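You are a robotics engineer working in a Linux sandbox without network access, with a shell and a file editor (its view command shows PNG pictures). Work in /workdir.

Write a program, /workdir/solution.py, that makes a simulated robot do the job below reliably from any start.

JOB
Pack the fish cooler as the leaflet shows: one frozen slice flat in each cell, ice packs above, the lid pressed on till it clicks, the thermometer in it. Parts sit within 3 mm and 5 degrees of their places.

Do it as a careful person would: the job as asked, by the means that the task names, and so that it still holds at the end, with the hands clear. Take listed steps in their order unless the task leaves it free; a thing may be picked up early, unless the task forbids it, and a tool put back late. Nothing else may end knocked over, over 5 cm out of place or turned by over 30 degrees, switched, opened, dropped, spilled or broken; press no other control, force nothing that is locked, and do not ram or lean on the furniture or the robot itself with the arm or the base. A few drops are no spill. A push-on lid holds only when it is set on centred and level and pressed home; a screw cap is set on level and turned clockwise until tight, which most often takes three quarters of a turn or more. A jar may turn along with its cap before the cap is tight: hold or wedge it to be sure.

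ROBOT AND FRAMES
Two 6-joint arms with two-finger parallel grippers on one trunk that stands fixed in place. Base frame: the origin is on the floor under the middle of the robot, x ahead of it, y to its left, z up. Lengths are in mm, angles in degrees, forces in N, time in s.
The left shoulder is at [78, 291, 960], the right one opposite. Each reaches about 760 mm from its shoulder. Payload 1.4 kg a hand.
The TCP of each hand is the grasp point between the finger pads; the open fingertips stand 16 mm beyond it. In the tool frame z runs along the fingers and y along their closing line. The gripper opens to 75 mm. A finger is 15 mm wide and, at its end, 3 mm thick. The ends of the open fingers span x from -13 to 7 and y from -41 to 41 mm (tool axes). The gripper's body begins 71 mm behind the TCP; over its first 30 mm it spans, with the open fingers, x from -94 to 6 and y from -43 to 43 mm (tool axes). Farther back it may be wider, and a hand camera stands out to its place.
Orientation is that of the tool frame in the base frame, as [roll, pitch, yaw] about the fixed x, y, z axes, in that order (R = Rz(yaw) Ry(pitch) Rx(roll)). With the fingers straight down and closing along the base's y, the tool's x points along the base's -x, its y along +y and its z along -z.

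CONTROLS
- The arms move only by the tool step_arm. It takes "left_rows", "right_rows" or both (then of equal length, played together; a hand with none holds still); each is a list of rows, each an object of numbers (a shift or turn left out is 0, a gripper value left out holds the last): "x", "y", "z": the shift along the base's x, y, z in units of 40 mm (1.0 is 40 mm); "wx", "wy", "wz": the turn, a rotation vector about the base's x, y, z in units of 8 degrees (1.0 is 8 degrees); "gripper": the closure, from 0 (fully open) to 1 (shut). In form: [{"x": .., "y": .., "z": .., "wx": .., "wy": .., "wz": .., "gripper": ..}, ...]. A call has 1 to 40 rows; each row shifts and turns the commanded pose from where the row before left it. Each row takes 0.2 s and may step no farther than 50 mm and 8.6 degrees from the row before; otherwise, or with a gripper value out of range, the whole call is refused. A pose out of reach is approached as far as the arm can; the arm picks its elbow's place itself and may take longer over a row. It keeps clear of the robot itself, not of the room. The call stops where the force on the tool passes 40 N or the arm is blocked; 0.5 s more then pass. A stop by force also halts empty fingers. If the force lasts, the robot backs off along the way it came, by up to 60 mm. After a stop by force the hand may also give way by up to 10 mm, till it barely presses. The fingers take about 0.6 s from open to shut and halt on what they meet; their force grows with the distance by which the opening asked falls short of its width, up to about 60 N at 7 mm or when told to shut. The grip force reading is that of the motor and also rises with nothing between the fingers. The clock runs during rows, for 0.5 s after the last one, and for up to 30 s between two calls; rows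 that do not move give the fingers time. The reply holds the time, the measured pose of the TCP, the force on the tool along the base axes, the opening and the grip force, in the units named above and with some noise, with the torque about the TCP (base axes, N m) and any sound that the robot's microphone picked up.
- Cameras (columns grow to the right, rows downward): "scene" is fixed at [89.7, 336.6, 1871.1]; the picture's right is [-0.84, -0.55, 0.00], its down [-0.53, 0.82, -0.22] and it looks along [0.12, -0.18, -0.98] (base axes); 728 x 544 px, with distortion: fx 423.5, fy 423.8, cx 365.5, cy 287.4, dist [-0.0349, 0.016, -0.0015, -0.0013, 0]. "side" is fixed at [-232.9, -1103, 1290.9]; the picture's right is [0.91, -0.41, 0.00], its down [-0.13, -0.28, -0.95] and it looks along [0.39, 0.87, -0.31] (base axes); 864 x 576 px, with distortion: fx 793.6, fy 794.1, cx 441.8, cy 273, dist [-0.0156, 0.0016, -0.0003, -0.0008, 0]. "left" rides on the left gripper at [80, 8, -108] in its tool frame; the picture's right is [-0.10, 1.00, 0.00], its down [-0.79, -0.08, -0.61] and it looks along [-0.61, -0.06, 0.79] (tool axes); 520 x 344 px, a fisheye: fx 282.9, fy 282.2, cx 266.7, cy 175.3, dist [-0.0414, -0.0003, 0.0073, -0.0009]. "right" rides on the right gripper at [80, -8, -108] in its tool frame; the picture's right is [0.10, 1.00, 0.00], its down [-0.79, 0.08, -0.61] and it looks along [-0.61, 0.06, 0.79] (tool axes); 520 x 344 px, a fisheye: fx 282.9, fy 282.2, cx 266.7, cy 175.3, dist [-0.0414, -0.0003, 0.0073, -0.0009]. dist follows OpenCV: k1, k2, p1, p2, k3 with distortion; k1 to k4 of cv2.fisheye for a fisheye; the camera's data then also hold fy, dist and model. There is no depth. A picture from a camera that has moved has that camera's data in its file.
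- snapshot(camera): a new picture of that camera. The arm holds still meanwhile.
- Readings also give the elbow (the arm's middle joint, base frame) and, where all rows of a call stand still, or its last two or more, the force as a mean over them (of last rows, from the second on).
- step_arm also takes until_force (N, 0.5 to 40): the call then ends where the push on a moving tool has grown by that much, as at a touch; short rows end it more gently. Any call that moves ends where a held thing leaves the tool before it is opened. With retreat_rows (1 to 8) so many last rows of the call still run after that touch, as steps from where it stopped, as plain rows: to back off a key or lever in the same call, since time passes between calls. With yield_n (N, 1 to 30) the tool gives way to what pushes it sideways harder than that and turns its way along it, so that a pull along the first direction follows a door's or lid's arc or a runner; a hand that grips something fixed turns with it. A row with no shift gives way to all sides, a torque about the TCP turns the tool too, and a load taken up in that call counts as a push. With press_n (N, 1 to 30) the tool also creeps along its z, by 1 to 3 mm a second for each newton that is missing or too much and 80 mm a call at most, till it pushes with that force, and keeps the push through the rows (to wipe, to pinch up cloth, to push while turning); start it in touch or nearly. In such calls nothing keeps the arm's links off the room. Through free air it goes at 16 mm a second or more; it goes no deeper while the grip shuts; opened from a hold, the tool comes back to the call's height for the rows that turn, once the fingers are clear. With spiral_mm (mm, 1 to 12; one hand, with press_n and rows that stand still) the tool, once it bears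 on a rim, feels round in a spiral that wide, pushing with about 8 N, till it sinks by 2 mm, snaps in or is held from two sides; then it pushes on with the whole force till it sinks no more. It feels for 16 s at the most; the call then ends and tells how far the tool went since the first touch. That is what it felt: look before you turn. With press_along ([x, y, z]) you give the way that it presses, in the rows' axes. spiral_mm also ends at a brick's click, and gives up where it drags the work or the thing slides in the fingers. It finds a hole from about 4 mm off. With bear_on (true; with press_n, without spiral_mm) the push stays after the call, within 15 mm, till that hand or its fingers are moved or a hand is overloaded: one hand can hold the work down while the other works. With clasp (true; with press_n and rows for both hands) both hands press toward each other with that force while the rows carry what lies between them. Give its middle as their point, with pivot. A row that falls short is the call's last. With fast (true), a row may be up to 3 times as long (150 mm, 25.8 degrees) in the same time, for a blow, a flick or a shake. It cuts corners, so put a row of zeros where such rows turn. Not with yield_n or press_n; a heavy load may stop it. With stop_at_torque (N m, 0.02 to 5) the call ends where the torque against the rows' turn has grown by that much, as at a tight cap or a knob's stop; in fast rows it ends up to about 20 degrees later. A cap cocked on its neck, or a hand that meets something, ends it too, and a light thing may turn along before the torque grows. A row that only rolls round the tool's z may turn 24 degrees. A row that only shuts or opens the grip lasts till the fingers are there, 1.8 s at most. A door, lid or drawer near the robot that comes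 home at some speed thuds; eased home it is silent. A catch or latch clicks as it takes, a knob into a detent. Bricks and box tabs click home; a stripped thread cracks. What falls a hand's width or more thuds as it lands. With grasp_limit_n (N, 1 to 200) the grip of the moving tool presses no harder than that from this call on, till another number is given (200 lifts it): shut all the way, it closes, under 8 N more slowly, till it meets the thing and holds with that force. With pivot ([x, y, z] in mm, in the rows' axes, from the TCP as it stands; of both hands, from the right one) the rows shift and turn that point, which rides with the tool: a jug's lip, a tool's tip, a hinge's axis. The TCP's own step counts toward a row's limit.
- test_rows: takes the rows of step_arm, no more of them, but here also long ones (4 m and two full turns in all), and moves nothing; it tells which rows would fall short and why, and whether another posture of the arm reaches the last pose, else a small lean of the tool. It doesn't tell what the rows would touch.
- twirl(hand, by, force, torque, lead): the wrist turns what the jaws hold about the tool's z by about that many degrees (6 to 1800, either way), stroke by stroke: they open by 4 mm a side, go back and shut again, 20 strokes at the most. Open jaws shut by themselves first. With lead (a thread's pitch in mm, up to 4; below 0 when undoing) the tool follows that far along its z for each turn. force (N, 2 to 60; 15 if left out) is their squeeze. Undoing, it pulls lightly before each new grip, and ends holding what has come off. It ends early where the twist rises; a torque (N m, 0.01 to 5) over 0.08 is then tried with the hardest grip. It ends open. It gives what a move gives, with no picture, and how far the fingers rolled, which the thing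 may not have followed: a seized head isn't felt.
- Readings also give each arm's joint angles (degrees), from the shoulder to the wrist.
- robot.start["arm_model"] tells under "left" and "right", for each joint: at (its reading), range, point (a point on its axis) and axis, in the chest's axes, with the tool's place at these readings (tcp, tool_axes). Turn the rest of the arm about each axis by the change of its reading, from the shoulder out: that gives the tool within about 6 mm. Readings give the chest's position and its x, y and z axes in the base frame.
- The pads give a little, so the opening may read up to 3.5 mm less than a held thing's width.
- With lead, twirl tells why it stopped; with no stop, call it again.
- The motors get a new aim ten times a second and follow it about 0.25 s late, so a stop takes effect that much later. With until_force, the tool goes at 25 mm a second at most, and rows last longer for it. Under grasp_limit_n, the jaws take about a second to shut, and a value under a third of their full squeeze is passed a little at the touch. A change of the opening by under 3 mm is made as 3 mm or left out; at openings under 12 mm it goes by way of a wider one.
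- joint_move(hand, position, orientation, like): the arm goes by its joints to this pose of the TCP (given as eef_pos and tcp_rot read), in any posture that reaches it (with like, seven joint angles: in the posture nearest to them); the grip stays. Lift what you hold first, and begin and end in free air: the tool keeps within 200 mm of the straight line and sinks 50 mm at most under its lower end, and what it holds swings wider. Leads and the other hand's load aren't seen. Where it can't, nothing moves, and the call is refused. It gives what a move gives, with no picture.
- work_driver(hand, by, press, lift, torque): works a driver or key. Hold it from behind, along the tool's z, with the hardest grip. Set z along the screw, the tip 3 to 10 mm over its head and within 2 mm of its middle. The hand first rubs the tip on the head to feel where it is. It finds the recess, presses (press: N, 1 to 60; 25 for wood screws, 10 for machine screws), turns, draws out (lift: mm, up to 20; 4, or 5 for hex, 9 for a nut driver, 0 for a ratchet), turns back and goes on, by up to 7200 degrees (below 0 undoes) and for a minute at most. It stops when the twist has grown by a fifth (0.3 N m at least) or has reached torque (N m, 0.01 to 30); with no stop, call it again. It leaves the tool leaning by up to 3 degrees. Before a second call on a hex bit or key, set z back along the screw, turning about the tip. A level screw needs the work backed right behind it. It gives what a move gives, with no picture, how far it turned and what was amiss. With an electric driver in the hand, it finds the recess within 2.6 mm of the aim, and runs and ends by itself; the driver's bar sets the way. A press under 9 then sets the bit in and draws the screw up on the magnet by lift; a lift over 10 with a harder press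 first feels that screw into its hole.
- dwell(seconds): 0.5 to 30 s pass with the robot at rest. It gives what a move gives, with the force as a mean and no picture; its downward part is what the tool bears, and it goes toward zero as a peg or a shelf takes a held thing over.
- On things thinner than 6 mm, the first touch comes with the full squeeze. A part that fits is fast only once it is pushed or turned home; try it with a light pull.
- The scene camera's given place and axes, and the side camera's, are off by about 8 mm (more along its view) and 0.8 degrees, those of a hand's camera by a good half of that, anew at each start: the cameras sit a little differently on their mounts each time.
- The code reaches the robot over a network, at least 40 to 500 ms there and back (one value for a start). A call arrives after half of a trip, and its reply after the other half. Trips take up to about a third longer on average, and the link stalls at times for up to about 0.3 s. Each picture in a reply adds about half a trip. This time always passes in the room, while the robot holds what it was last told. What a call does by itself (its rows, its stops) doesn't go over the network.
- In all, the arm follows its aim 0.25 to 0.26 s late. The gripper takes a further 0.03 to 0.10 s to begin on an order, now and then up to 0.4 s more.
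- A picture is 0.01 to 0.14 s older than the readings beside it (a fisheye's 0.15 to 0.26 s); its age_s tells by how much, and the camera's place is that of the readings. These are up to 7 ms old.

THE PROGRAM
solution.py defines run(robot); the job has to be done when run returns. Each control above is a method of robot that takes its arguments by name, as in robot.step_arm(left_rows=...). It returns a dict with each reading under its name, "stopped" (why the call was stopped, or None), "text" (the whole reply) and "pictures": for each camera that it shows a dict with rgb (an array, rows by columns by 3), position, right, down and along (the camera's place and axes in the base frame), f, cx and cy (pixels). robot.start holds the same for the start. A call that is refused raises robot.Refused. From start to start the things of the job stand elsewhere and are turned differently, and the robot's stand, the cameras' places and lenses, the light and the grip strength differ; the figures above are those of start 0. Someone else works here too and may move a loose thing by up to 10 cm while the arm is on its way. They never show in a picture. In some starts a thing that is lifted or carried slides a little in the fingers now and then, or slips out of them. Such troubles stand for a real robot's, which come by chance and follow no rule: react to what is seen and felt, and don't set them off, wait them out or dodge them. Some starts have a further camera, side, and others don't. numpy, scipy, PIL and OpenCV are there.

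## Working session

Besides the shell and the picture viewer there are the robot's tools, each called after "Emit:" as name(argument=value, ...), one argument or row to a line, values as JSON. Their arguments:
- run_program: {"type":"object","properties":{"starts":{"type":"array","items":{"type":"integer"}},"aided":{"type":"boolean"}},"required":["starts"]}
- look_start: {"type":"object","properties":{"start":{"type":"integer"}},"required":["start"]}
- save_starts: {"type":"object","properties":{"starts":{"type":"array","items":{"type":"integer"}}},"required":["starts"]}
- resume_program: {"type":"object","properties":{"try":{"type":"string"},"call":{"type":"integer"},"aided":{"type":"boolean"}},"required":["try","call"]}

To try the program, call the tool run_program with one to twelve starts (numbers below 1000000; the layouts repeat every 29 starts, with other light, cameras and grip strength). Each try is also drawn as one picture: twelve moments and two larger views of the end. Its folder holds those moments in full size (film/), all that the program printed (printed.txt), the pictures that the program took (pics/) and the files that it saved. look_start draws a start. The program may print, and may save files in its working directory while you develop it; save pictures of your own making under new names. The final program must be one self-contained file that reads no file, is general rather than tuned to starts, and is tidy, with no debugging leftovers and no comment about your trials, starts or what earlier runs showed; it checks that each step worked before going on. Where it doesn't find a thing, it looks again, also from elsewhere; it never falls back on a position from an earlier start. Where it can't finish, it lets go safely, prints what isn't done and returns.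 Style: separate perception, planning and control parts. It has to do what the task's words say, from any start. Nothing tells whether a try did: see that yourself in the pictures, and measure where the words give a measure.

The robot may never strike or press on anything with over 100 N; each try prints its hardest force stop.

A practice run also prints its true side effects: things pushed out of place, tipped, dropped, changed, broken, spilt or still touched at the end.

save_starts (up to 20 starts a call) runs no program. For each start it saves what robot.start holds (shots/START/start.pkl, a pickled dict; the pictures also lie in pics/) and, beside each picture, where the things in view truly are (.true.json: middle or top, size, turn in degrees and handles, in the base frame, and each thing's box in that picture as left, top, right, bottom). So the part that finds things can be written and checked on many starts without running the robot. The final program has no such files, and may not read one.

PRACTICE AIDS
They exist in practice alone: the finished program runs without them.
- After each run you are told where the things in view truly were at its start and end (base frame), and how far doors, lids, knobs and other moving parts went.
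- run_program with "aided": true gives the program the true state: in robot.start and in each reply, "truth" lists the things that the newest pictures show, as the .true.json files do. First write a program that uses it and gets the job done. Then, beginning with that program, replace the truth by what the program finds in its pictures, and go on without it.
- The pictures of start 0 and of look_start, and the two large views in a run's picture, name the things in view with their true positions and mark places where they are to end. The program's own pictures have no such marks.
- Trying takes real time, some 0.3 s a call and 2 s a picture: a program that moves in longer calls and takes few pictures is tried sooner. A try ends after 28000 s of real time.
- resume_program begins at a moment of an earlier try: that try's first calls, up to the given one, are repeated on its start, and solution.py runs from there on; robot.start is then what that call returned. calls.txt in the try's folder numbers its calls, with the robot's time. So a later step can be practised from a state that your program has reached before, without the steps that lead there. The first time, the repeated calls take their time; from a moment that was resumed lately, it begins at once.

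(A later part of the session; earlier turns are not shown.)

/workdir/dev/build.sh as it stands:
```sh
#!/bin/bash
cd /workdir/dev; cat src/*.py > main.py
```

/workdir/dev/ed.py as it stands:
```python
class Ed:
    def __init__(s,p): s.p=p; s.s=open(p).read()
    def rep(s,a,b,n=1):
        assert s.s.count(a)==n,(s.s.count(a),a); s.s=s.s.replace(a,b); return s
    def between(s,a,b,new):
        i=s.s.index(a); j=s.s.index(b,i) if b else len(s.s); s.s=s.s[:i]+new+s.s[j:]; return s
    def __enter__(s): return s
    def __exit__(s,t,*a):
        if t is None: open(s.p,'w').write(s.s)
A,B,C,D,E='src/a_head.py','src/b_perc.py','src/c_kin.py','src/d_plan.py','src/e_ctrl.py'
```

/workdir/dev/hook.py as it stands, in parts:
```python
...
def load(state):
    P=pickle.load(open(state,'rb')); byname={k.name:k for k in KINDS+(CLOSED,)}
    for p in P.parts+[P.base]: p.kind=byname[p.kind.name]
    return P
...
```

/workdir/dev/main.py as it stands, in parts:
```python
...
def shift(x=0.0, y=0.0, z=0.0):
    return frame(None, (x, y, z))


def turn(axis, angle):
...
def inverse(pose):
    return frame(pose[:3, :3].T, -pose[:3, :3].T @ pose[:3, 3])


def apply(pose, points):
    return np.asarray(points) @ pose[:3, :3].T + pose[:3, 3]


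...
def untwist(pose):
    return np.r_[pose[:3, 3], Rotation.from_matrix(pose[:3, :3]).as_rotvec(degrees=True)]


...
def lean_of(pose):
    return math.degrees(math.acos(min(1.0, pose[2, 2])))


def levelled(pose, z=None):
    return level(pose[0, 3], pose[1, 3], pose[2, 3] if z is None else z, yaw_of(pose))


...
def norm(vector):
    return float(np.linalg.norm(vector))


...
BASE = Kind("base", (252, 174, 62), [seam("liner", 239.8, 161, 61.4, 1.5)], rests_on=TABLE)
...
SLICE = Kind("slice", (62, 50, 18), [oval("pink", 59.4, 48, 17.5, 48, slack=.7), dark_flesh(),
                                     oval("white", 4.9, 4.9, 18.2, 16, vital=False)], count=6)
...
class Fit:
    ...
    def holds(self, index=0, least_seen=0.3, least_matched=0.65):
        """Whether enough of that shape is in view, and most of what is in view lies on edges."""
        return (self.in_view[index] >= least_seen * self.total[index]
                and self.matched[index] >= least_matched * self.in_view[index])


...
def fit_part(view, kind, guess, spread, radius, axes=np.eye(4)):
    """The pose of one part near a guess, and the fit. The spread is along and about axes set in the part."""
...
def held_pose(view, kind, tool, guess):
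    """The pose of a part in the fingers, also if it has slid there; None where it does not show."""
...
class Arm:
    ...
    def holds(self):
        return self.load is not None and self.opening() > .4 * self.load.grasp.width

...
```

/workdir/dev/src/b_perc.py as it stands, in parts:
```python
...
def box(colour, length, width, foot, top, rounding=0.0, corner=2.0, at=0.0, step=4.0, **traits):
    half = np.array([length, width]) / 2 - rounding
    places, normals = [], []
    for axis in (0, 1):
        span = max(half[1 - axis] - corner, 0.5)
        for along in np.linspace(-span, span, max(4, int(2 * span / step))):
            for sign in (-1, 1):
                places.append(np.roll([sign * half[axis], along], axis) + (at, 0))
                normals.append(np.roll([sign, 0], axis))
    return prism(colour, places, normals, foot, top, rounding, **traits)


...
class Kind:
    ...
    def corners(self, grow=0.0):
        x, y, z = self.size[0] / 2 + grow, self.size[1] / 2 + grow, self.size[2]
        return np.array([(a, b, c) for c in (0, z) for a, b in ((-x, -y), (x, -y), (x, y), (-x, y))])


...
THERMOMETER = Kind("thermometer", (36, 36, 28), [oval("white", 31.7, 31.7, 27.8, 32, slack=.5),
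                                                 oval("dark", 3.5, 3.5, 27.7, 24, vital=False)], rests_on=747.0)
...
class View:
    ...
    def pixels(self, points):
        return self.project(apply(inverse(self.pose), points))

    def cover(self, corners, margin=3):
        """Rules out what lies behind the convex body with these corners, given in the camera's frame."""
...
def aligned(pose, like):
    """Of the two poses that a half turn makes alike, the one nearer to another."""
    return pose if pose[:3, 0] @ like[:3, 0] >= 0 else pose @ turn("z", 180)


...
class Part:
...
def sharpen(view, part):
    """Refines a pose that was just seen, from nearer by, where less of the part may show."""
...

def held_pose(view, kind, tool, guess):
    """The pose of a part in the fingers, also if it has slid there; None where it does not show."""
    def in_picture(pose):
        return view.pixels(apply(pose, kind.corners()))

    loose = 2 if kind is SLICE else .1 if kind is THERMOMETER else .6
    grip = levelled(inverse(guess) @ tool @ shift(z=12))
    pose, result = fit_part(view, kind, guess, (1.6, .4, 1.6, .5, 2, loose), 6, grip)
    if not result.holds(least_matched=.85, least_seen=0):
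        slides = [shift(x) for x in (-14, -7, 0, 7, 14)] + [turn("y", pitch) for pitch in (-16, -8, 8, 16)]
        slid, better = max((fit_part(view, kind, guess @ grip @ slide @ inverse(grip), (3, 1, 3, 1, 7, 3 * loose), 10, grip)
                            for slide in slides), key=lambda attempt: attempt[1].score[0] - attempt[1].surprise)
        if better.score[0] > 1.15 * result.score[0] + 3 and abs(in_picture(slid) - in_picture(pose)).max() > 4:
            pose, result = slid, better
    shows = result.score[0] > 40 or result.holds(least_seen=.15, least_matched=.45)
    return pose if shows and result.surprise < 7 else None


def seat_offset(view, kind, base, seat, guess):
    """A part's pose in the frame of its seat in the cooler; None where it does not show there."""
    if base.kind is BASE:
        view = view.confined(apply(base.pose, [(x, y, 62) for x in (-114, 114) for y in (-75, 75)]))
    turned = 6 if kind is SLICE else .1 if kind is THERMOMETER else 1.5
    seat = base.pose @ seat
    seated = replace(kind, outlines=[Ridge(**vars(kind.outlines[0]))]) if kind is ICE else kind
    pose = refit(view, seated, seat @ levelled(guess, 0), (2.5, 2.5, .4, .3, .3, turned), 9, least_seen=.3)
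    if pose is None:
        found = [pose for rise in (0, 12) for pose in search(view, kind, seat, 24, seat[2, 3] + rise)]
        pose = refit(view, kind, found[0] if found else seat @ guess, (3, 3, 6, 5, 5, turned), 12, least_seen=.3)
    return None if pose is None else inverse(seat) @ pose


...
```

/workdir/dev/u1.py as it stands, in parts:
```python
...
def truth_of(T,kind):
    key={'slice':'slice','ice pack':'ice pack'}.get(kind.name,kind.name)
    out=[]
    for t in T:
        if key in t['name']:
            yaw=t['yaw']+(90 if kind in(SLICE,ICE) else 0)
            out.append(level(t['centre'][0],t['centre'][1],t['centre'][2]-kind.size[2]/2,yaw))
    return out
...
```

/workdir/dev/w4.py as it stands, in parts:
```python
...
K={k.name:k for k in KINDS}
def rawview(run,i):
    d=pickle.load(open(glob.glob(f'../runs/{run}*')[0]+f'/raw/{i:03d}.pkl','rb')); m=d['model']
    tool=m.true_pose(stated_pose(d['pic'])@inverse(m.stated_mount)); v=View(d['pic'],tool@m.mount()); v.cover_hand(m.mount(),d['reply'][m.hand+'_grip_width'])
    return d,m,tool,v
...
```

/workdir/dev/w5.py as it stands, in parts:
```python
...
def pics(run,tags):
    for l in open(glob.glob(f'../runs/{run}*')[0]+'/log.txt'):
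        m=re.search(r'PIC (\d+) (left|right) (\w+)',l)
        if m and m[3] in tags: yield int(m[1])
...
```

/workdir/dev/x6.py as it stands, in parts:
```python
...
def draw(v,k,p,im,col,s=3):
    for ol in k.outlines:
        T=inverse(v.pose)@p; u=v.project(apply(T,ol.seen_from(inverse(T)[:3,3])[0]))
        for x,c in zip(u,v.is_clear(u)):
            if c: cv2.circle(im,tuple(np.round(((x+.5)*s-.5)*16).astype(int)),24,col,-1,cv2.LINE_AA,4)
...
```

View /workdir/v/a.png

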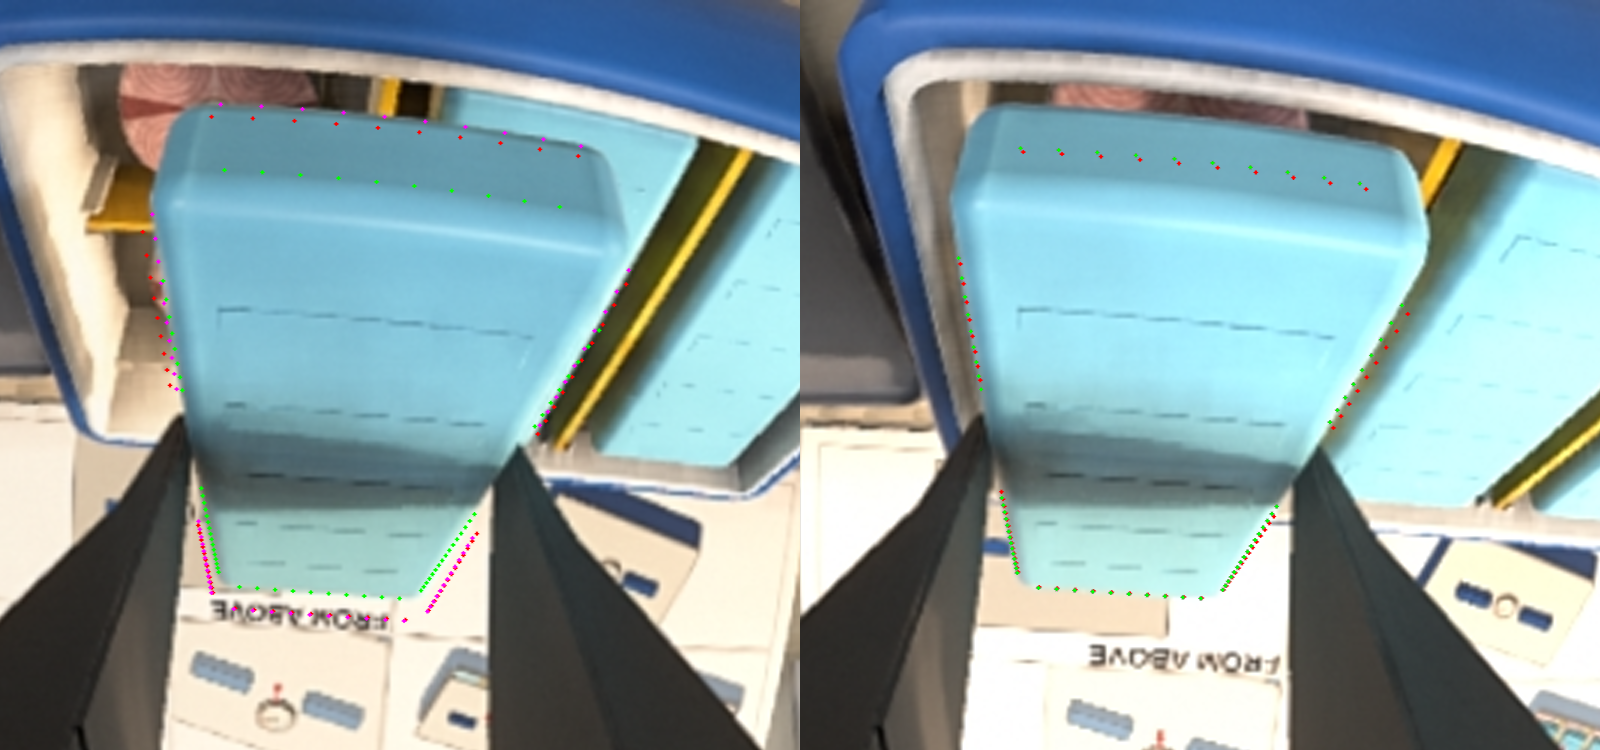

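```bash
cd /workdir/dev; cat > x7.py <<'E'
# simulated slips: does held_pose recover the reference pose?
from w5 import *
import main
def cases():
    if os.path.exists('/tmp/held_cases.pkl'): return pickle.load(open('/tmp/held_cases.pkl','rb'))
    C=[]
    for run in ('014','015_start0','015_start1','015_start5','015_start28','017_start0','017_start1','017_start5','017_start28'):
        for i in pics(run,('place',)):
            d,m,tool,v=rawview(run,i)
            if not d['load']: continue
            k=K[d['load'][0]]; g=tool@d['load'][1]
            if (inverse(d['base'])@g)[2,3]<58: continue
            grip=levelled(inverse(g)@tool@shift(z=12))
            p,r=fit_part(v,k,g,(1.6,.4,1.6,.5,2,2 if k is SLICE else .6),6,grip)
            if r.holds(least_matched=.8,least_seen=0): C.append((run,i,k.name,p))
    pickle.dump(C,open('/tmp/held_cases.pkl','wb')); return C
if __name__=='__main__':
    rng=np.random.default_rng(1); E={}; T={}; N={}
    for run,i,name,ref in cases():
        if name[:3] not in sys.argv[1]: continue
        N[name]=N.get(name,0)+1
        if name=='slice' and N[name]%3: continue
        d,m,tool,v=rawview(run,i); k=K[name]; grip=levelled(inverse(ref)@tool@shift(z=12))
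        for mode in ('none','down','pitch'):
            s={'none':(rng.normal()*1.2,rng.normal()*1.2,rng.normal()*.7),'down':(rng.normal()*1.5,rng.uniform(2,7),rng.normal()*3),'pitch':(rng.normal()*2,rng.uniform(0,3),rng.uniform(-16,16))}[mode]
            g=ref@grip@shift(s[0],0,s[1])@turn('y',s[2])@inverse(grip); t0=time.process_time()
            p=main.held_pose(v,k,tool,g); T.setdefault(name,[]).append(time.process_time()-t0)
            e=None if p is None else untwist(inverse(ref)@p)[[0,1,2,4]]
            E.setdefault((name,mode),[]).append(e)
            if len(sys.argv)>2 and(e is None or abs(e[0])>2.5 or abs(e[3])>3): print(run,i,name,mode,np.array(s),e)
    for (name,mode),es in E.items():
        ok=np.array([e for e in es if e is not None])
        print('%-14s %-6s n%3d none %d bad %2d'%(name,mode,len(es),len(es)-len(ok),((abs(ok[:,0])>2.5)|(abs(ok[:,3])>3)).sum()),'rms',np.sqrt((ok**2).mean(0)),'t %.2f'%np.mean(T[name]))
E
time python3 x7.py ice,sli,lon,cro,lid,the
```

```text
lid            none   n  8 none 0 bad  0 rms [0.1 0.2 0.1 0. ] t 0.05
lid            down   n  8 none 0 bad  0 rms [0.2 1.6 0.5 0.2] t 0.05
lid            pitch  n  8 none 0 bad  0 rms [0.1 3.8 0.8 0.1] t 0.05
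thermometer    none   n 18 none 0 bad  0 rms [0.5 0.5 0.8 0.4] t 0.07
thermometer    down   n 18 none 0 bad  9 rms [3.1 2.9 3.9 2.1] t 0.07
thermometer    pitch  n 18 none 0 bad  4 rms [1.8 1.7 1.7 2.8] t 0.07
long divider   none   n 12 none 0 bad  0 rms [0.7 0.1 1.7 1.1] t 0.03
long divider   down   n 12 none 0 bad  5 rms [1.9 0.2 6.5 3.5] t 0.03
long divider   pitch  n 12 none 0 bad  7 rms [5.2 0.3 8.7 8.9] t 0.03
cross divider  none   n 34 none 0 bad  0 rms [0.8 0.  1.1 0.8] t 0.03
cross divider  down   n 34 none 0 bad 15 rms [2.2 0.1 4.6 2.3] t 0.03
cross divider  pitch  n 34 none 0 bad 26 rms [7.5 0.1 3.2 8.5] t 0.03
slice          none   n 18 none 0 bad  0 rms [0.7 0.1 0.7 0.5] t 0.12
slice          down   n 18 none 0 bad  8 rms [2.8 0.3 2.5 1.4] t 0.12
slice          pitch  n 18 none 0 bad  2 rms [1.3 0.2 1.2 1.2] t 0.12
ice pack       none   n 42 none 0 bad  0 rms [0.6 0.  0.2 0.2] t 0.07
ice pack       down   n 42 none 0 bad  5 rms [1.7 0.3 0.8 0.5] t 0.07
ice pack       pitch  n 42 none 0 bad  1 rms [0.8 0.1 0.3 0.2] t 0.07
real	0m28.876s
user	0m28.827s
sys	0m0.108s
```

```bash
cd /workdir/dev; awk -F'[[/]' '$2>=100 && $2<=250' ../runs/017_start5/log.txt | sed -n '/MOVE cross/,/MOVE slice/p' | grep -vE "settle|  p \(" | cut -c1-150; cat > x8.py <<'E'
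from w5 import *
for run in sys.argv[1:]:
    for i in pics(run,('place',)):
        d,m,tool,v=rawview(run,i)
        if not d['load']: continue
        k=K[d['load'][0]]; g=tool@d['load'][1]; tb=truth_of(d['truth'],BASE); ts=[t for t in d['truth'] if k.name in t['name']]
        if not tb or not ts: continue
        tb=aligned(tb[0],d['base']); tp,t=min(((d['base']@inverse(tb)@p,t) for p,t in zip(truth_of(d['truth'],k),ts)),key=lambda a:norm(a[0][:3,3]-g[:3,3]))
        e=(inverse(g)@tp)[:3,3]
        if t['tilt']>=3 or abs(e[2])>4.5: print(run,i,k.name,e,'tilt',t['tilt'],'lean est %.1f'%lean_of(g))
E
python3 x8.py 015_start0 015_start1 015_start5 015_start28 017_start0 017_start1 017_start5 017_start28
```

```text
[111/197s] MOVE cross divider left tilt 8 cost 1.5 (430.1 493.3 744.0 y90.7 l0.0) -> (38.5 0.0 12.0 y-90.0 l0.0) seat 1
[112/200s]    grip 22 -> 22.4 0.1
[115/210s] PIC 29 left take_hold
[115/210s]    ends 11.25
[115/210s]    refit cross divider m67/67/78 s0.7 (424.8 502.1 745.3 y91.1 l0.1) d[ 8.8  5.2  1.3 -0.  -0.1  0.4]
[118/213s] PIC 30 left take_hold
[118/213s]    refit cross divider m76/78/78 s0.7 (425.3 502.8 746.1 y91.3 l0.1) d[ 0.7 -0.5  0.9  0.  -0.1  0.2]
[125/220s]    lower 4 [-1.1 -1.   0.   0.   0.4  0.4] lag -1.4 [0.3, 0.8, 0.1]
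[129/225s]    grip 0 -> 2.0 35.6
[132/233s] PIC 31 left place
[132/233s]    ends -2.5
[132/233s]    load m23/24/78 s0.9 [-2.8  0.  -0.8  0.  -1.8  0.1]
[132/233s]    refit base m180/180/182 s2.3 (505.5 159.6 736.6 y87.0 l0.5) d[ 0.5  0.6 -3.   0.3 -0.2  0.1]
[134/237s]    lower 1 [ 0.7  1.8  1.9  0.2 -0.2  0.2] lag -0.8 [-0.4, 0.3, 0.4]
[136/238s] PIC 32 left place
[136/238s]    load m23/24/78 s0.3 [ 0.3 -0.  -0.3  0.  -0.4 -0. ]
[136/238s]    refit base m155/155/182 s2.5 (507.8 162.1 739.4 y87.4 l0.3) d[ 2.6 -2.2  2.8  0.   0.2  0.3]
[149/251s]    lower 11 [  1.   -0.1 -25.8   0.   -0.   -0. ] lag 11.6 [-2.6, -0.7, 2.7]
[155/258s]    PRESS 25 clicks 0 (493.5 201.2 819.0 y177.3 l174.3) -> (494.4 200.6 797.8 y177.2 l174.3)
[156/259s]    grip 13 -> 13.2 0.0
[157/261s] STATE 157 cross divider
[158/262s]    grip 75 -> 75.0 0.0
[160/264s] PIC 33 left examine
[160/264s]    refit base m161/161/182 s0.7 (508.1 161.9 738.5 y87.1 l0.3) d[-0.2 -0.3 -1.   0.1 -0.  -0.3]
[160/264s]    refit cross divider m70/70/78 s0.5 (511.3 200.7 750.7 y177.2 l0.3) d[-1.2 -0.5  0.   0.   0.   0.2]
[160/264s]   SEAT cross divider [38.5  0. ] [-1.2 -0.5  0.   0.   0.   0.2] truth [-1.  -0.6  0.   1. ]
[160/264s] MOVE cross divider left tilt 16 cost 2.5 (388.5 492.1 744.0 y91.0 l0.0) -> (-38.5 0.0 12.0 y-90.0 l0.0) seat 0
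[161/266s]    grip 22 -> 22.0 0.1
[163/272s] PIC 34 left take_hold
[163/272s]    refit cross divider m3/78/78 s0.7 NONE
[163/272s]    ends 15.5
[163/272s]    refit cross divider m59/59/78 s0.9 (379.9 500.5 746.0 y91.3 l0.1) d[14.3  0.1  2.  -0.  -0.1 -0.7]
[163/272s]    refit cross divider m18/27/78 s0.8 (377.9 578.1 744.0 y91.6 l0.0) d[ 0.   0.5 -0.  -0.  -0.  -2.4]
[166/274s] PIC 35 left take_hold
[166/274s]    refit cross divider m78/78/78 s0.8 (381.2 500.1 746.9 y91.2 l0.2) d[-0.4 -1.3  0.9  0.  -0.  -0.1]
[171/280s]    lower 4 [-0.6  0.6  0.6 -0.1  0.1 -0.1] lag -0.2 [-0.4, -0.1, 1.0]
[175/285s]    grip 0 -> 2.0 36.5
[178/293s] PIC 36 left place
[178/293s]    ends 0.75
[178/293s]    load m20/20/78 s0.4 [ 1.2  0.  -0.6 -0.  -1.3 -0.2]
[178/293s]    refit base m161/161/182 s1.4 (506.8 159.8 739.2 y86.9 l0.3) d[-2.1  1.2  0.8  0.1  0.4 -0.2]
[181/296s]    lower 2 [-1.6  0.6 -0.1  0.2  0.   0.1] lag -1.1 [0.5, 0.0, 0.4]
[185/300s] PIC 37 left place
[185/300s]    ends -1.25
[185/300s]    load m20/20/78 s0.6 [-0.1 -0.  -0.1  0.   0.9 -0.1]
[185/300s]    refit base m159/159/182 s0.9 (508.0 161.1 739.9 y87.1 l0.2) d[ 1.3 -1.2  0.7 -0.   0.   0.2]
[203/319s]    lower 16 [-0.7  0.1 -9.5 -0.  -0.2  0. ] lag 10.3 [-3.6, 0.5, 2.9]
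[207/323s]    PRESS 25 clicks 0 (485.0 123.8 802.6 y177.4 l164.8) -> (484.5 123.6 799.4 y177.5 l164.7)
[207/323s] SETBACK the cross divider does not go down into its place
[209/325s] PIC 38 left place
[209/325s]    load m20/20/78 s0.7 [ 0.1 -0.  -0.3  0.  -1.  -0.1]
[209/325s]    refit base m160/160/182 s0.4 (506.9 160.3 739.8 y86.8 l0.3) d[-0.8  1.1 -0.1 -0.   0.1 -0.3]
[212/328s]    lower 2 [-0.1 -0.6  2.1 -0.2 -0.3  0.3] lag -0.9 [-2.5, 1.5, -0.5]
[216/332s] PIC 39 left place
[216/332s]    load m20/20/78 s0.3 [ 0.4 -0.  -0.1  0.  -0.  -0.1]
[216/332s]    refit base m159/159/182 s0.5 (507.6 160.3 740.3 y86.9 l0.3) d[ 0.  -0.8  0.5 -0.   0.   0.1]
[235/352s]    lower 18 [-0.8  0.5 -4.2  0.1  0.2 -0.1] lag 11.8 [0.6, -0.8, 6.5]
[238/355s]    PRESS 25 clicks 0 (485.1 122.8 798.6 y177.5 l165.4) -> (485.0 122.9 798.9 y177.5 l165.3)
[239/356s]    grip 13 -> 13.0 0.0
[240/358s] STATE 240 cross divider
[241/359s]    grip 75 -> 75.0 0.0
[243/361s] PIC 40 left examine
[243/361s]    refit base m166/166/182 s0.6 (507.3 161.4 740.0 y87.0 l0.4) d[ 1.1  0.3 -0.3  0.1  0.1  0.1]
[243/361s]    refit cross divider m68/68/78 s0.6 (506.5 122.5 752.3 y177.3 l0.4) d[-1.2  0.5  0.  -0.   0.   0.3]
[243/361s]   SEAT cross divider [-38.5   0. ] [-1.2  0.5  0.  -0.   0.   0.3] truth [-1.   0.5  0.   1. ]
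[243/361s] STATE 243 slice
[243/361s] MOVE slice left tilt 24 cost 1.6 (390.8 -67.2 744.0 y8.2 l0.0) -> (-76.7 -37.6 12.0 y-90.0 l0.0) seat 0
015_start0 23 long divider [-0.9 -0.6 -5.4] tilt 4 lean est 0.2
015_start0 24 long divider [ 1.9 -0.  -3.9] tilt 3 lean est 0.6
015_start0 25 long divider [ 0.2 -0.4 -5. ] tilt 2 lean est 0.4
015_start0 29 cross divider [-1.7  1.2 -6.5] tilt 2 lean est 0.6
015_start0 30 cross divider [-0.7  0.9 -4.8] tilt 3 lean est 0.8
015_start0 53 slice [-2.   1.   1.9] tilt 3 lean est 0.7
015_start0 85 ice pack [2.8 2.2 2.4] tilt 13 lean est 0.2
015_start0 108 ice pack [-2.6  1.8  0.7] tilt 3 lean est 1.0
015_start1 56 slice [ 2.4 -1.1  2.3] tilt 3 lean est 0.1
015_start1 77 slice [-1.5  1.4  2.2] tilt 10 lean est 0.4
015_start1 86 ice pack [-2.6  0.8  1.3] tilt 13 lean est 0.4
015_start1 87 ice pack [-0.5  8.2  0.3] tilt 11 lean est 0.6
015_start5 26 long divider [-0.9  0.8 -4.7] tilt 1 lean est 0.2
015_start5 43 slice [-4.4  4.7  2.7] tilt 3 lean est 0.7
015_start5 44 slice [-4.4  2.1  1.2] tilt 3 lean est 0.8
015_start5 51 slice [ 1.9 -1.3  0. ] tilt 5 lean est 0.5
015_start5 52 slice [ 2.4 -3.7  1.7] tilt 5 lean est 0.1
015_start5 54 slice [7.  2.1 5. ] tilt 24 lean est 0.4
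015_start5 55 slice [ 8.  -0.6  4.7] tilt 25 lean est 0.2
015_start5 56 slice [ 7.9 -0.6  4.8] tilt 25 lean est 0.2
017_start0 73 slice [-3.3  2.7  5. ] tilt 1 lean est 0.7
017_start0 88 ice pack [ 3.2  0.6 -8.2] tilt 2 lean est 1.1
017_start0 90 ice pack [-9.9  1.5  1. ] tilt 14 lean est 0.9
017_start0 101 thermometer [-2.9  1.8  6.4] tilt 1 lean est 0.2
017_start0 102 thermometer [-3.   4.4  7.7] tilt 1 lean est 0.2
017_start0 103 thermometer [-3.5  0.9  8.1] tilt 1 lean est 0.3
017_start0 104 thermometer [-3.7  4.7  8.8] tilt 0 lean est 0.4
017_start0 105 thermometer [-3.9  1.7  8.7] tilt 0 lean est 0.5
017_start0 106 thermometer [-4.4  5.2 10.3] tilt 0 lean est 0.6
017_start0 107 thermometer [-4.   2.6  9.5] tilt 1 lean est 0.5
017_start0 111 thermometer [-1.8 -1.8 11.4] tilt 1 lean est 0.4
017_start0 112 thermometer [ 1.3 -5.9  7.7] tilt 1 lean est 0.5
017_start0 113 thermometer [ 1.3 -5.   8.3] tilt 1 lean est 0.3
017_start0 114 thermometer [ 2.  -5.7  7.3] tilt 1 lean est 0.4
017_start5 32 cross divider [-0.4 -3.2 -7.5] tilt 5 lean est 0.4
017_start5 37 cross divider [ 0.  -1.1 -7. ] tilt 4 lean est 0.7
017_start5 38 cross divider [ 3.   1.  -5.3] tilt 1 lean est 0.7
017_start5 39 cross divider [ 1.1 -0.2 -4.9] tilt 2 lean est 0.7
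017_start5 95 ice pack [ 1.6  1.3 -9. ] tilt 5 lean est 1.2
017_start5 103 ice pack [ 3.4  1.7 -2.3] tilt 3 lean est 1.8
017_start5 116 lid [-0.9 -9.7 -6.2] tilt 20 lean est 19.6
017_start28 102 thermometer [-3.  -0.7  1.4] tilt 3 lean est 0.3
```

```bash
cd /workdir/dev; python3 - <<'E'
from ed import *
with Ed(B) as e:
    e.between('def held_pose','def seat_offset','''def held_pose(view, kind, tool, guess):
    """The pose of a part in the fingers, also if it has slid down or tipped there; None where it does not show."""
    def fit_from(slide, spread, radius):
        return fit_part(view, kind, guess @ grip @ slide @ inverse(grip), spread, radius, grip)

    def in_picture(pose):
        return view.pixels(apply(pose, kind.corners()))

    loose = 2 if kind is SLICE else .1 if kind is THERMOMETER else .6
    grip = levelled(inverse(guess) @ tool @ shift(z=12))
    pose, result = fit_from(shift(), (1.2, .4, 2.2, .5, 2, loose), 6)
    if not result.holds(least_matched=.85, least_seen=0):
        slides = [shift(z=z) @ turn("y", pitch) for z in (-1, -6) for pitch in (-16, -9, -3, 3, 9, 16)]
        attempts = [fit_from(slide, (2.5, 1, 3, 1, 5, 3 * loose), 10) for slide in slides + [shift(-8), shift(8)]]
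        slid, better = max(attempts, key=lambda attempt: attempt[1].score[0] - attempt[1].surprise
                           - .5 * abs((inverse(guess) @ attempt[0])[0, 3]))
        if better.score[0] > 1.15 * result.score[0] + 3 and abs(in_picture(slid) - in_picture(pose)).max() > 4:
            pose, result = slid, better
    shows = result.score[0] > 40 or result.holds(least_seen=.15, least_matched=.45)
    return pose if shows and result.surprise < 7 else None


''')
    e.rep('''        for along in np.linspace(-span, span, max(4, int(2 * span / step))):''','''        for along in np.linspace(-span, span, max(4, int(2 * span / step), min(18, int(span)))):''')
E
./build.sh; python3 x7.py ice,sli,lid,the v | tail -32;  python3 x6.py 017_start0 88,90 | grep -E "truth"; python3 - <<'E'
from w5 import *
for run,i in(('017_start0',88),('017_start0',90),('017_start5',95),('017_start5',103),('015_start0',85),('015_start1',86),('015_start5',54),('015_start1',77)):
    d,m,tool,v=rawview(run,i); k=K[d['load'][0]]; g=tool@d['load'][1]
    tb=aligned(truth_of(d['truth'],BASE)[0],d['base']); p=held_pose(v,k,tool,g)
    if p is None: print(run,i,None); continue
    v.cover(apply(inverse(v.pose)@p,k.corners(1))); B=Part(BASE,d['base']); sharpen(v,B); sharpen(v,B)
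    tp=min((B.pose@inverse(tb)@t for t in truth_of(d['truth'],k)),key=lambda t:norm(t[:3,3]-g[:3,3]))
    print(run,i,k.name,untwist(inverse(g)@p),'truth',(inverse(g)@tp)[:3,3])
E
```

```text
014 7 thermometer pitch [-0.2  2.  -8.1] [-2.9  1.6  0.5  5.4]
014 8 thermometer down [-0.4  4.1 -6.8] [-2.7  1.5  0.9  4.1]
015_start0 45 slice down [ 2.3  5.6 -7.4] [-3.2  0.6  2.1  1.4]
015_start1 39 slice pitch [-2.7  2.8 10. ] [-4.6  0.2 -3.6  4.6]
015_start1 100 ice pack down [ 2.5  4.4 -1.4] [ 2.7 -0.6  1.3 -0.6]
015_start1 102 ice pack pitch [-4.3  2.8 -1.7] [-3.4  0.1 -0.4 -0.3]
015_start28 43 slice none [ 4.5 -0.  -0.3] [-3.2  0.3  3.3  1.6]
017_start0 60 slice pitch [ 1.5  0.6 -5.8] [ 2.3 -0.1  1.6 -4. ]
017_start0 101 thermometer pitch [-0.5  1.7  7.7] [ 2.4 -1.8  0.3 -5. ]
017_start0 105 thermometer down [3.7 6.8 0.5] [-2.8  2.5  4.5  0.7]
017_start1 45 slice down [-1.6  4.9  4.2] [ 2.8  0.  -2.  -3. ]
017_start1 45 slice pitch [ 4.3  1.1 -1.8] [-3.9  0.2  3.4  2.5]
017_start1 60 slice pitch [-3.1  2.8 13.1] [-5.8  0.2 -4.1  4. ]
017_start28 44 slice down [1.9 4.7 4. ] [-3.2  0.4  3.6  1.9]
017_start28 50 slice pitch [-0.2  1.1 11. ] [-3.2 -0.  -3.   3.4]
017_start28 102 thermometer pitch [ 1.2  2.  -5.6] [-2.9 -1.1  1.8  3.5]
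lid            none   n  8 none 0 bad  0 rms [0.1 0.1 0.1 0.1] t 0.12
lid            down   n  8 none 0 bad  0 rms [0.2 0.3 0.2 0.1] t 0.12
lid            pitch  n  8 none 0 bad  0 rms [0.1 3.4 1.6 0.2] t 0.12
thermometer    none   n 18 none 0 bad  0 rms [0.6 1.  1.  0.5] t 0.08
thermometer    down   n 18 none 0 bad  2 rms [1.4 1.3 1.8 1.3] t 0.08
thermometer    pitch  n 18 none 0 bad  3 rms [1.5 1.2 1.4 2.1] t 0.08
slice          none   n 18 none 0 bad  1 rms [1.3 0.1 1.2 0.7] t 0.19
slice          down   n 18 none 0 bad  3 rms [1.7 0.2 1.8 1.6] t 0.19
slice          pitch  n 18 none 0 bad  5 rms [2.5 0.1 2.1 2.3] t 0.19
ice pack       none   n 42 none 0 bad  0 rms [0.3 0.  0.2 0.1] t 0.10
ice pack       down   n 42 none 0 bad  1 rms [0.8 0.2 0.5 0.2] t 0.10
ice pack       pitch  n 42 none 0 bad  1 rms [0.9 0.1 0.4 0.2] t 0.10
88 truth - guess [ 3.2  0.6 -8.2] [0, 0, 2]
90 truth - guess [-9.9  1.5  1. ] [0, 0, 14]
017_start0 88 ice pack [-0.7  0.4 -3.5  0.1  1.6 -0.4] truth [ 2.   0.6 -4.5]
017_start0 90 ice pack [-4.5  0.1 -1.9 -0.1 14.3  0.1] truth [-9.5  1.5  0.4]
017_start5 95 ice pack [ 0.1 -0.  -5.   0.   3.6 -0. ] truth [ 0.6  0.7 -4.6]
017_start5 103 ice pack [ 0.6 -0.1 -5.2  0.1 -0.9 -0. ] truth [ 0.8  0.7 -4.9]
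015_start0 85 ice pack [  5.5  -0.    1.   -0.1 -11.6  -0.2] truth [0.8 0.2 0.4]
015_start1 86 ice pack [-6.5 -0.1  1.5  0.1 12.5  0.1] truth [-2.2  0.3  0.9]
015_start5 54 slice [  5.7   0.   -1.9  -0.1 -18.6   0.5] truth [8.2 1.4 4.1]
015_start1 77 slice [ 0.   0.2 -2.2  0.1  6.9  1.8] truth [-1.3  0.5  2.2]
```

```bash
cd /workdir/dev; python3 - <<'E'
from x6 import *
ims=[]
for run,i,x0 in(('017_start0',88,0),('017_start0',90,-6),('015_start0',85,0)):
    d,m,tool,v=rawview(run,i); k=K[d['load'][0]]; g=tool@d['load'][1]@shift(x0)
    p=held_pose(v,k,tool,g); grip=levelled(inverse(g)@tool@shift(z=12)); q=p
    for n in range(3):
        q,r=fit_part(v,k,q,(3,1,3,1.5,3,2),6,grip); print(i,untwist(inverse(g)@q),r.matched,r.in_view)
    im=cv2.resize(d['pic']['rgb'][...,::-1].copy(),None,fx=3,fy=3,interpolation=cv2.INTER_CUBIC); draw(v,k,p,im,(0,0,255)); draw(v,k,q,im,(0,255,0)); ims.append(im[:700,530:1130])
cv2.imwrite('../v/a.png',np.hstack(ims))
E
```

```text
88 [-0.5  0.9 -3.7  0.3  1.6 -0.1] [61.] [80.]
88 [-0.4  0.9 -3.8  0.4  1.6 -0. ] [61.] [80.]
88 [-0.4  0.9 -3.8  0.4  1.6 -0. ] [61.] [80.]
90 [-5.2 -0.4 -0.1  1.3 14.1 -0.5] [56.] [74.]
90 [-5.2 -0.5 -0.1  1.5 14.1 -0.5] [55.] [75.]
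90 [-5.2 -0.5 -0.1  1.6 14.1 -0.5] [55.] [75.]
85 [  5.7  -0.1   0.8  -0.2 -11.7  -0.2] [74.] [74.]
85 [  5.7  -0.1   0.8  -0.2 -11.7  -0.2] [74.] [74.]
85 [  5.7  -0.1   0.8  -0.2 -11.7  -0.2] [74.] [74.]
```

View /workdir/v/a.png

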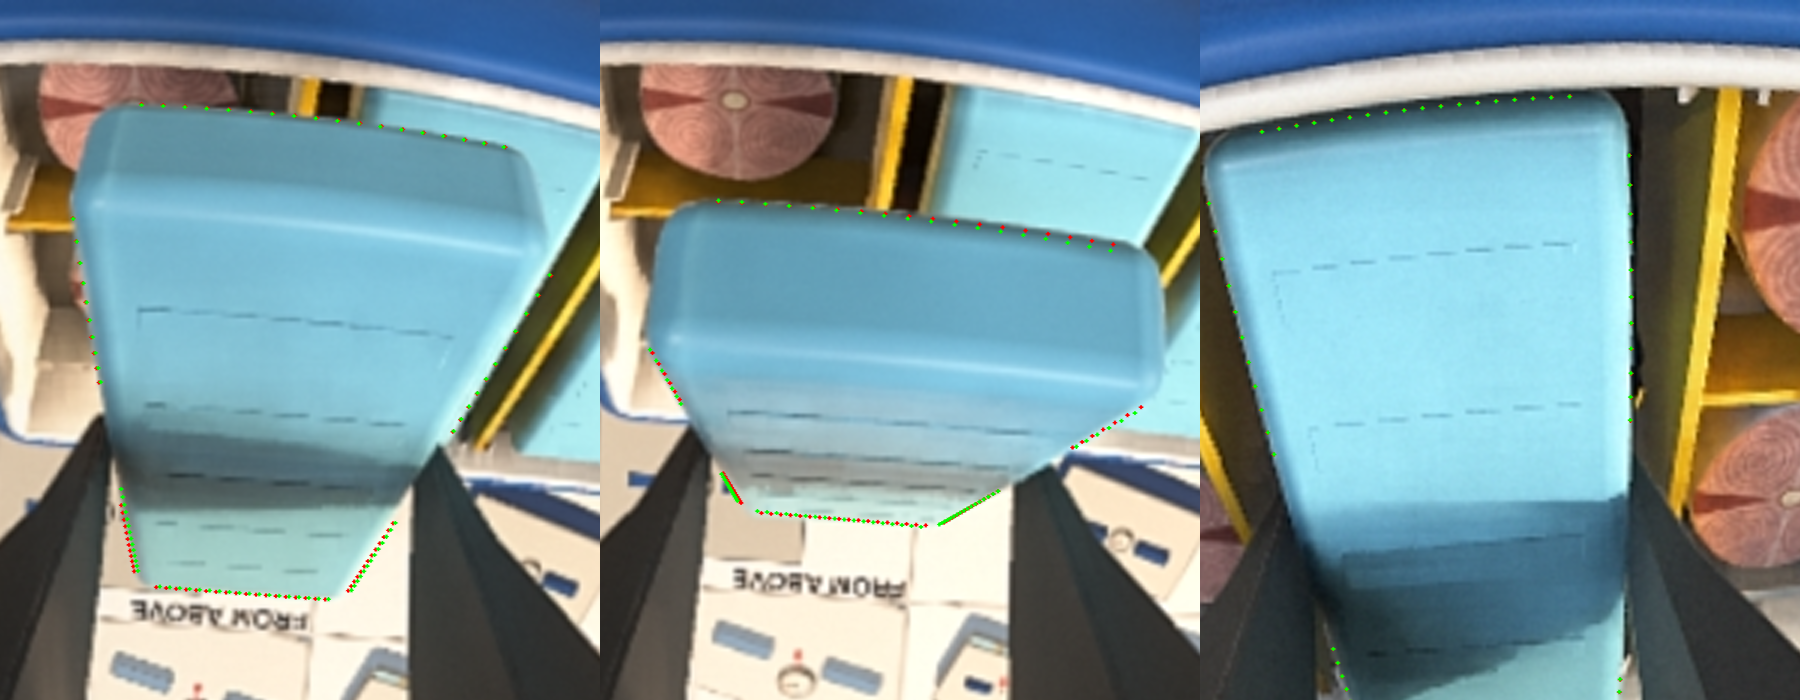

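```bash
cd /workdir/dev; python3 - <<'E'
import glob,pickle
for r in sorted(glob.glob('../runs/01[0-7]_*')):
    b=None
    for f in sorted(glob.glob(r+'/raw/*.pkl'))[:45]:
        T=pickle.load(open(f,'rb'))['truth'] or []
        b=b or [t for t in T if 'base' in t['name']]
        l=[t for t in T if 'leaflet' in t['name']]
        if l and b: print(r,b[0]['centre'],b[0]['yaw'],{k:v for k,v in l[0].items() if k not in('name','box')}); break
E
python3 - <<'E'
import cv2,numpy as np
ims=[cv2.imread(f'/workdir/shots/{s}/pics/000_scene.png')[20:470,40:520] for s in (1,16,24)]
import glob
sd=[f for s in (1,16,24,30,45,53) for f in glob.glob(f'/workdir/shots/{s}/pics/000_side.png')]; print(sd)
top=np.hstack(ims); 
if sd:
    b=np.hstack([cv2.resize(cv2.imread(f),(720,480)) for f in (sd*2)[:2]]); top=np.vstack([top,b])
cv2.imwrite('/workdir/v/a.png',top)
E
```

```text
../runs/010_start0 [415.0, 180.0, 771.0] -90.0 {'centre': [670.0, 180.0, 873.0], 'size': [420.0, 193.0, 265.0], 'yaw': -90.0, 'tilt': 0, 'foot_top_z': [740.0, 1005.0]}
../runs/010_start19 [419.0, 277.0, 771.0] -88.0 {'centre': [675.0, 299.0, 873.0], 'size': [420.0, 193.0, 265.0], 'yaw': -90.0, 'tilt': 0, 'foot_top_z': [740.0, 1005.0]}
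../runs/010_start28 [372.0, 135.0, 771.0] -86.0 {'centre': [628.0, 77.0, 873.0], 'size': [420.0, 193.0, 265.0], 'yaw': -94.0, 'tilt': 0, 'foot_top_z': [740.0, 1005.0]}
../runs/010_start5 [595.0, 130.0, 771.0] -92.0 {'centre': [828.0, 97.0, 873.0], 'size': [420.0, 193.0, 265.0], 'yaw': -91.0, 'tilt': 0, 'foot_top_z': [740.0, 1005.0]}
../runs/012_start0 [415.0, 180.0, 771.0] -90.0 {'centre': [670.0, 180.0, 873.0], 'size': [420.0, 193.0, 265.0], 'yaw': -90.0, 'tilt': 0, 'foot_top_z': [740.0, 1005.0]}
../runs/013_start0 [415.0, 180.0, 771.0] -90.0 {'centre': [670.0, 180.0, 873.0], 'size': [420.0, 193.0, 265.0], 'yaw': -90.0, 'tilt': 0, 'foot_top_z': [740.0, 1005.0]}
../runs/014_start0 [415.0, 180.0, 771.0] -90.0 {'centre': [670.0, 180.0, 873.0], 'size': [420.0, 193.0, 265.0], 'yaw': -90.0, 'tilt': 0, 'foot_top_z': [740.0, 1005.0]}
../runs/015_start0 [415.0, 180.0, 771.0] -90.0 {'centre': [670.0, 180.0, 873.0], 'size': [420.0, 193.0, 265.0], 'yaw': -90.0, 'tilt': 0, 'foot_top_z': [740.0, 1005.0]}
../runs/015_start1 [406.0, 290.0, 771.0] 172.0 {'centre': [670.0, 280.0, 873.0], 'size': [420.0, 193.0, 265.0], 'yaw': -90.0, 'tilt': 0, 'foot_top_z': [740.0, 1005.0]}
../runs/015_start28 [372.0, 135.0, 771.0] -86.0 {'centre': [628.0, 77.0, 873.0], 'size': [420.0, 193.0, 265.0], 'yaw': -94.0, 'tilt': 0, 'foot_top_z': [740.0, 1005.0]}
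../runs/015_start5 [595.0, 130.0, 771.0] -92.0 {'centre': [828.0, 97.0, 873.0], 'size': [420.0, 193.0, 265.0], 'yaw': -91.0, 'tilt': 0, 'foot_top_z': [740.0, 1005.0]}
../runs/017_start0 [415.0, 180.0, 771.0] -90.0 {'centre': [670.0, 180.0, 873.0], 'size': [420.0, 193.0, 265.0], 'yaw': -90.0, 'tilt': 0, 'foot_top_z': [740.0, 1005.0]}
../runs/017_start1 [406.0, 290.0, 771.0] 172.0 {'centre': [670.0, 280.0, 873.0], 'size': [420.0, 193.0, 265.0], 'yaw': -90.0, 'tilt': 0, 'foot_top_z': [740.0, 1005.0]}
../runs/017_start28 [372.0, 135.0, 771.0] -86.0 {'centre': [628.0, 77.0, 873.0], 'size': [420.0, 193.0, 265.0], 'yaw': -94.0, 'tilt': 0, 'foot_top_z': [740.0, 1005.0]}
../runs/017_start5 [595.0, 130.0, 771.0] -92.0 {'centre': [828.0, 97.0, 873.0], 'size': [420.0, 193.0, 265.0], 'yaw': -91.0, 'tilt': 0, 'foot_top_z': [740.0, 1005.0]}
['/workdir/shots/1/pics/000_side.png', '/workdir/shots/16/pics/000_side.png', '/workdir/shots/24/pics/000_side.png', '/workdir/shots/30/pics/000_side.png']
```

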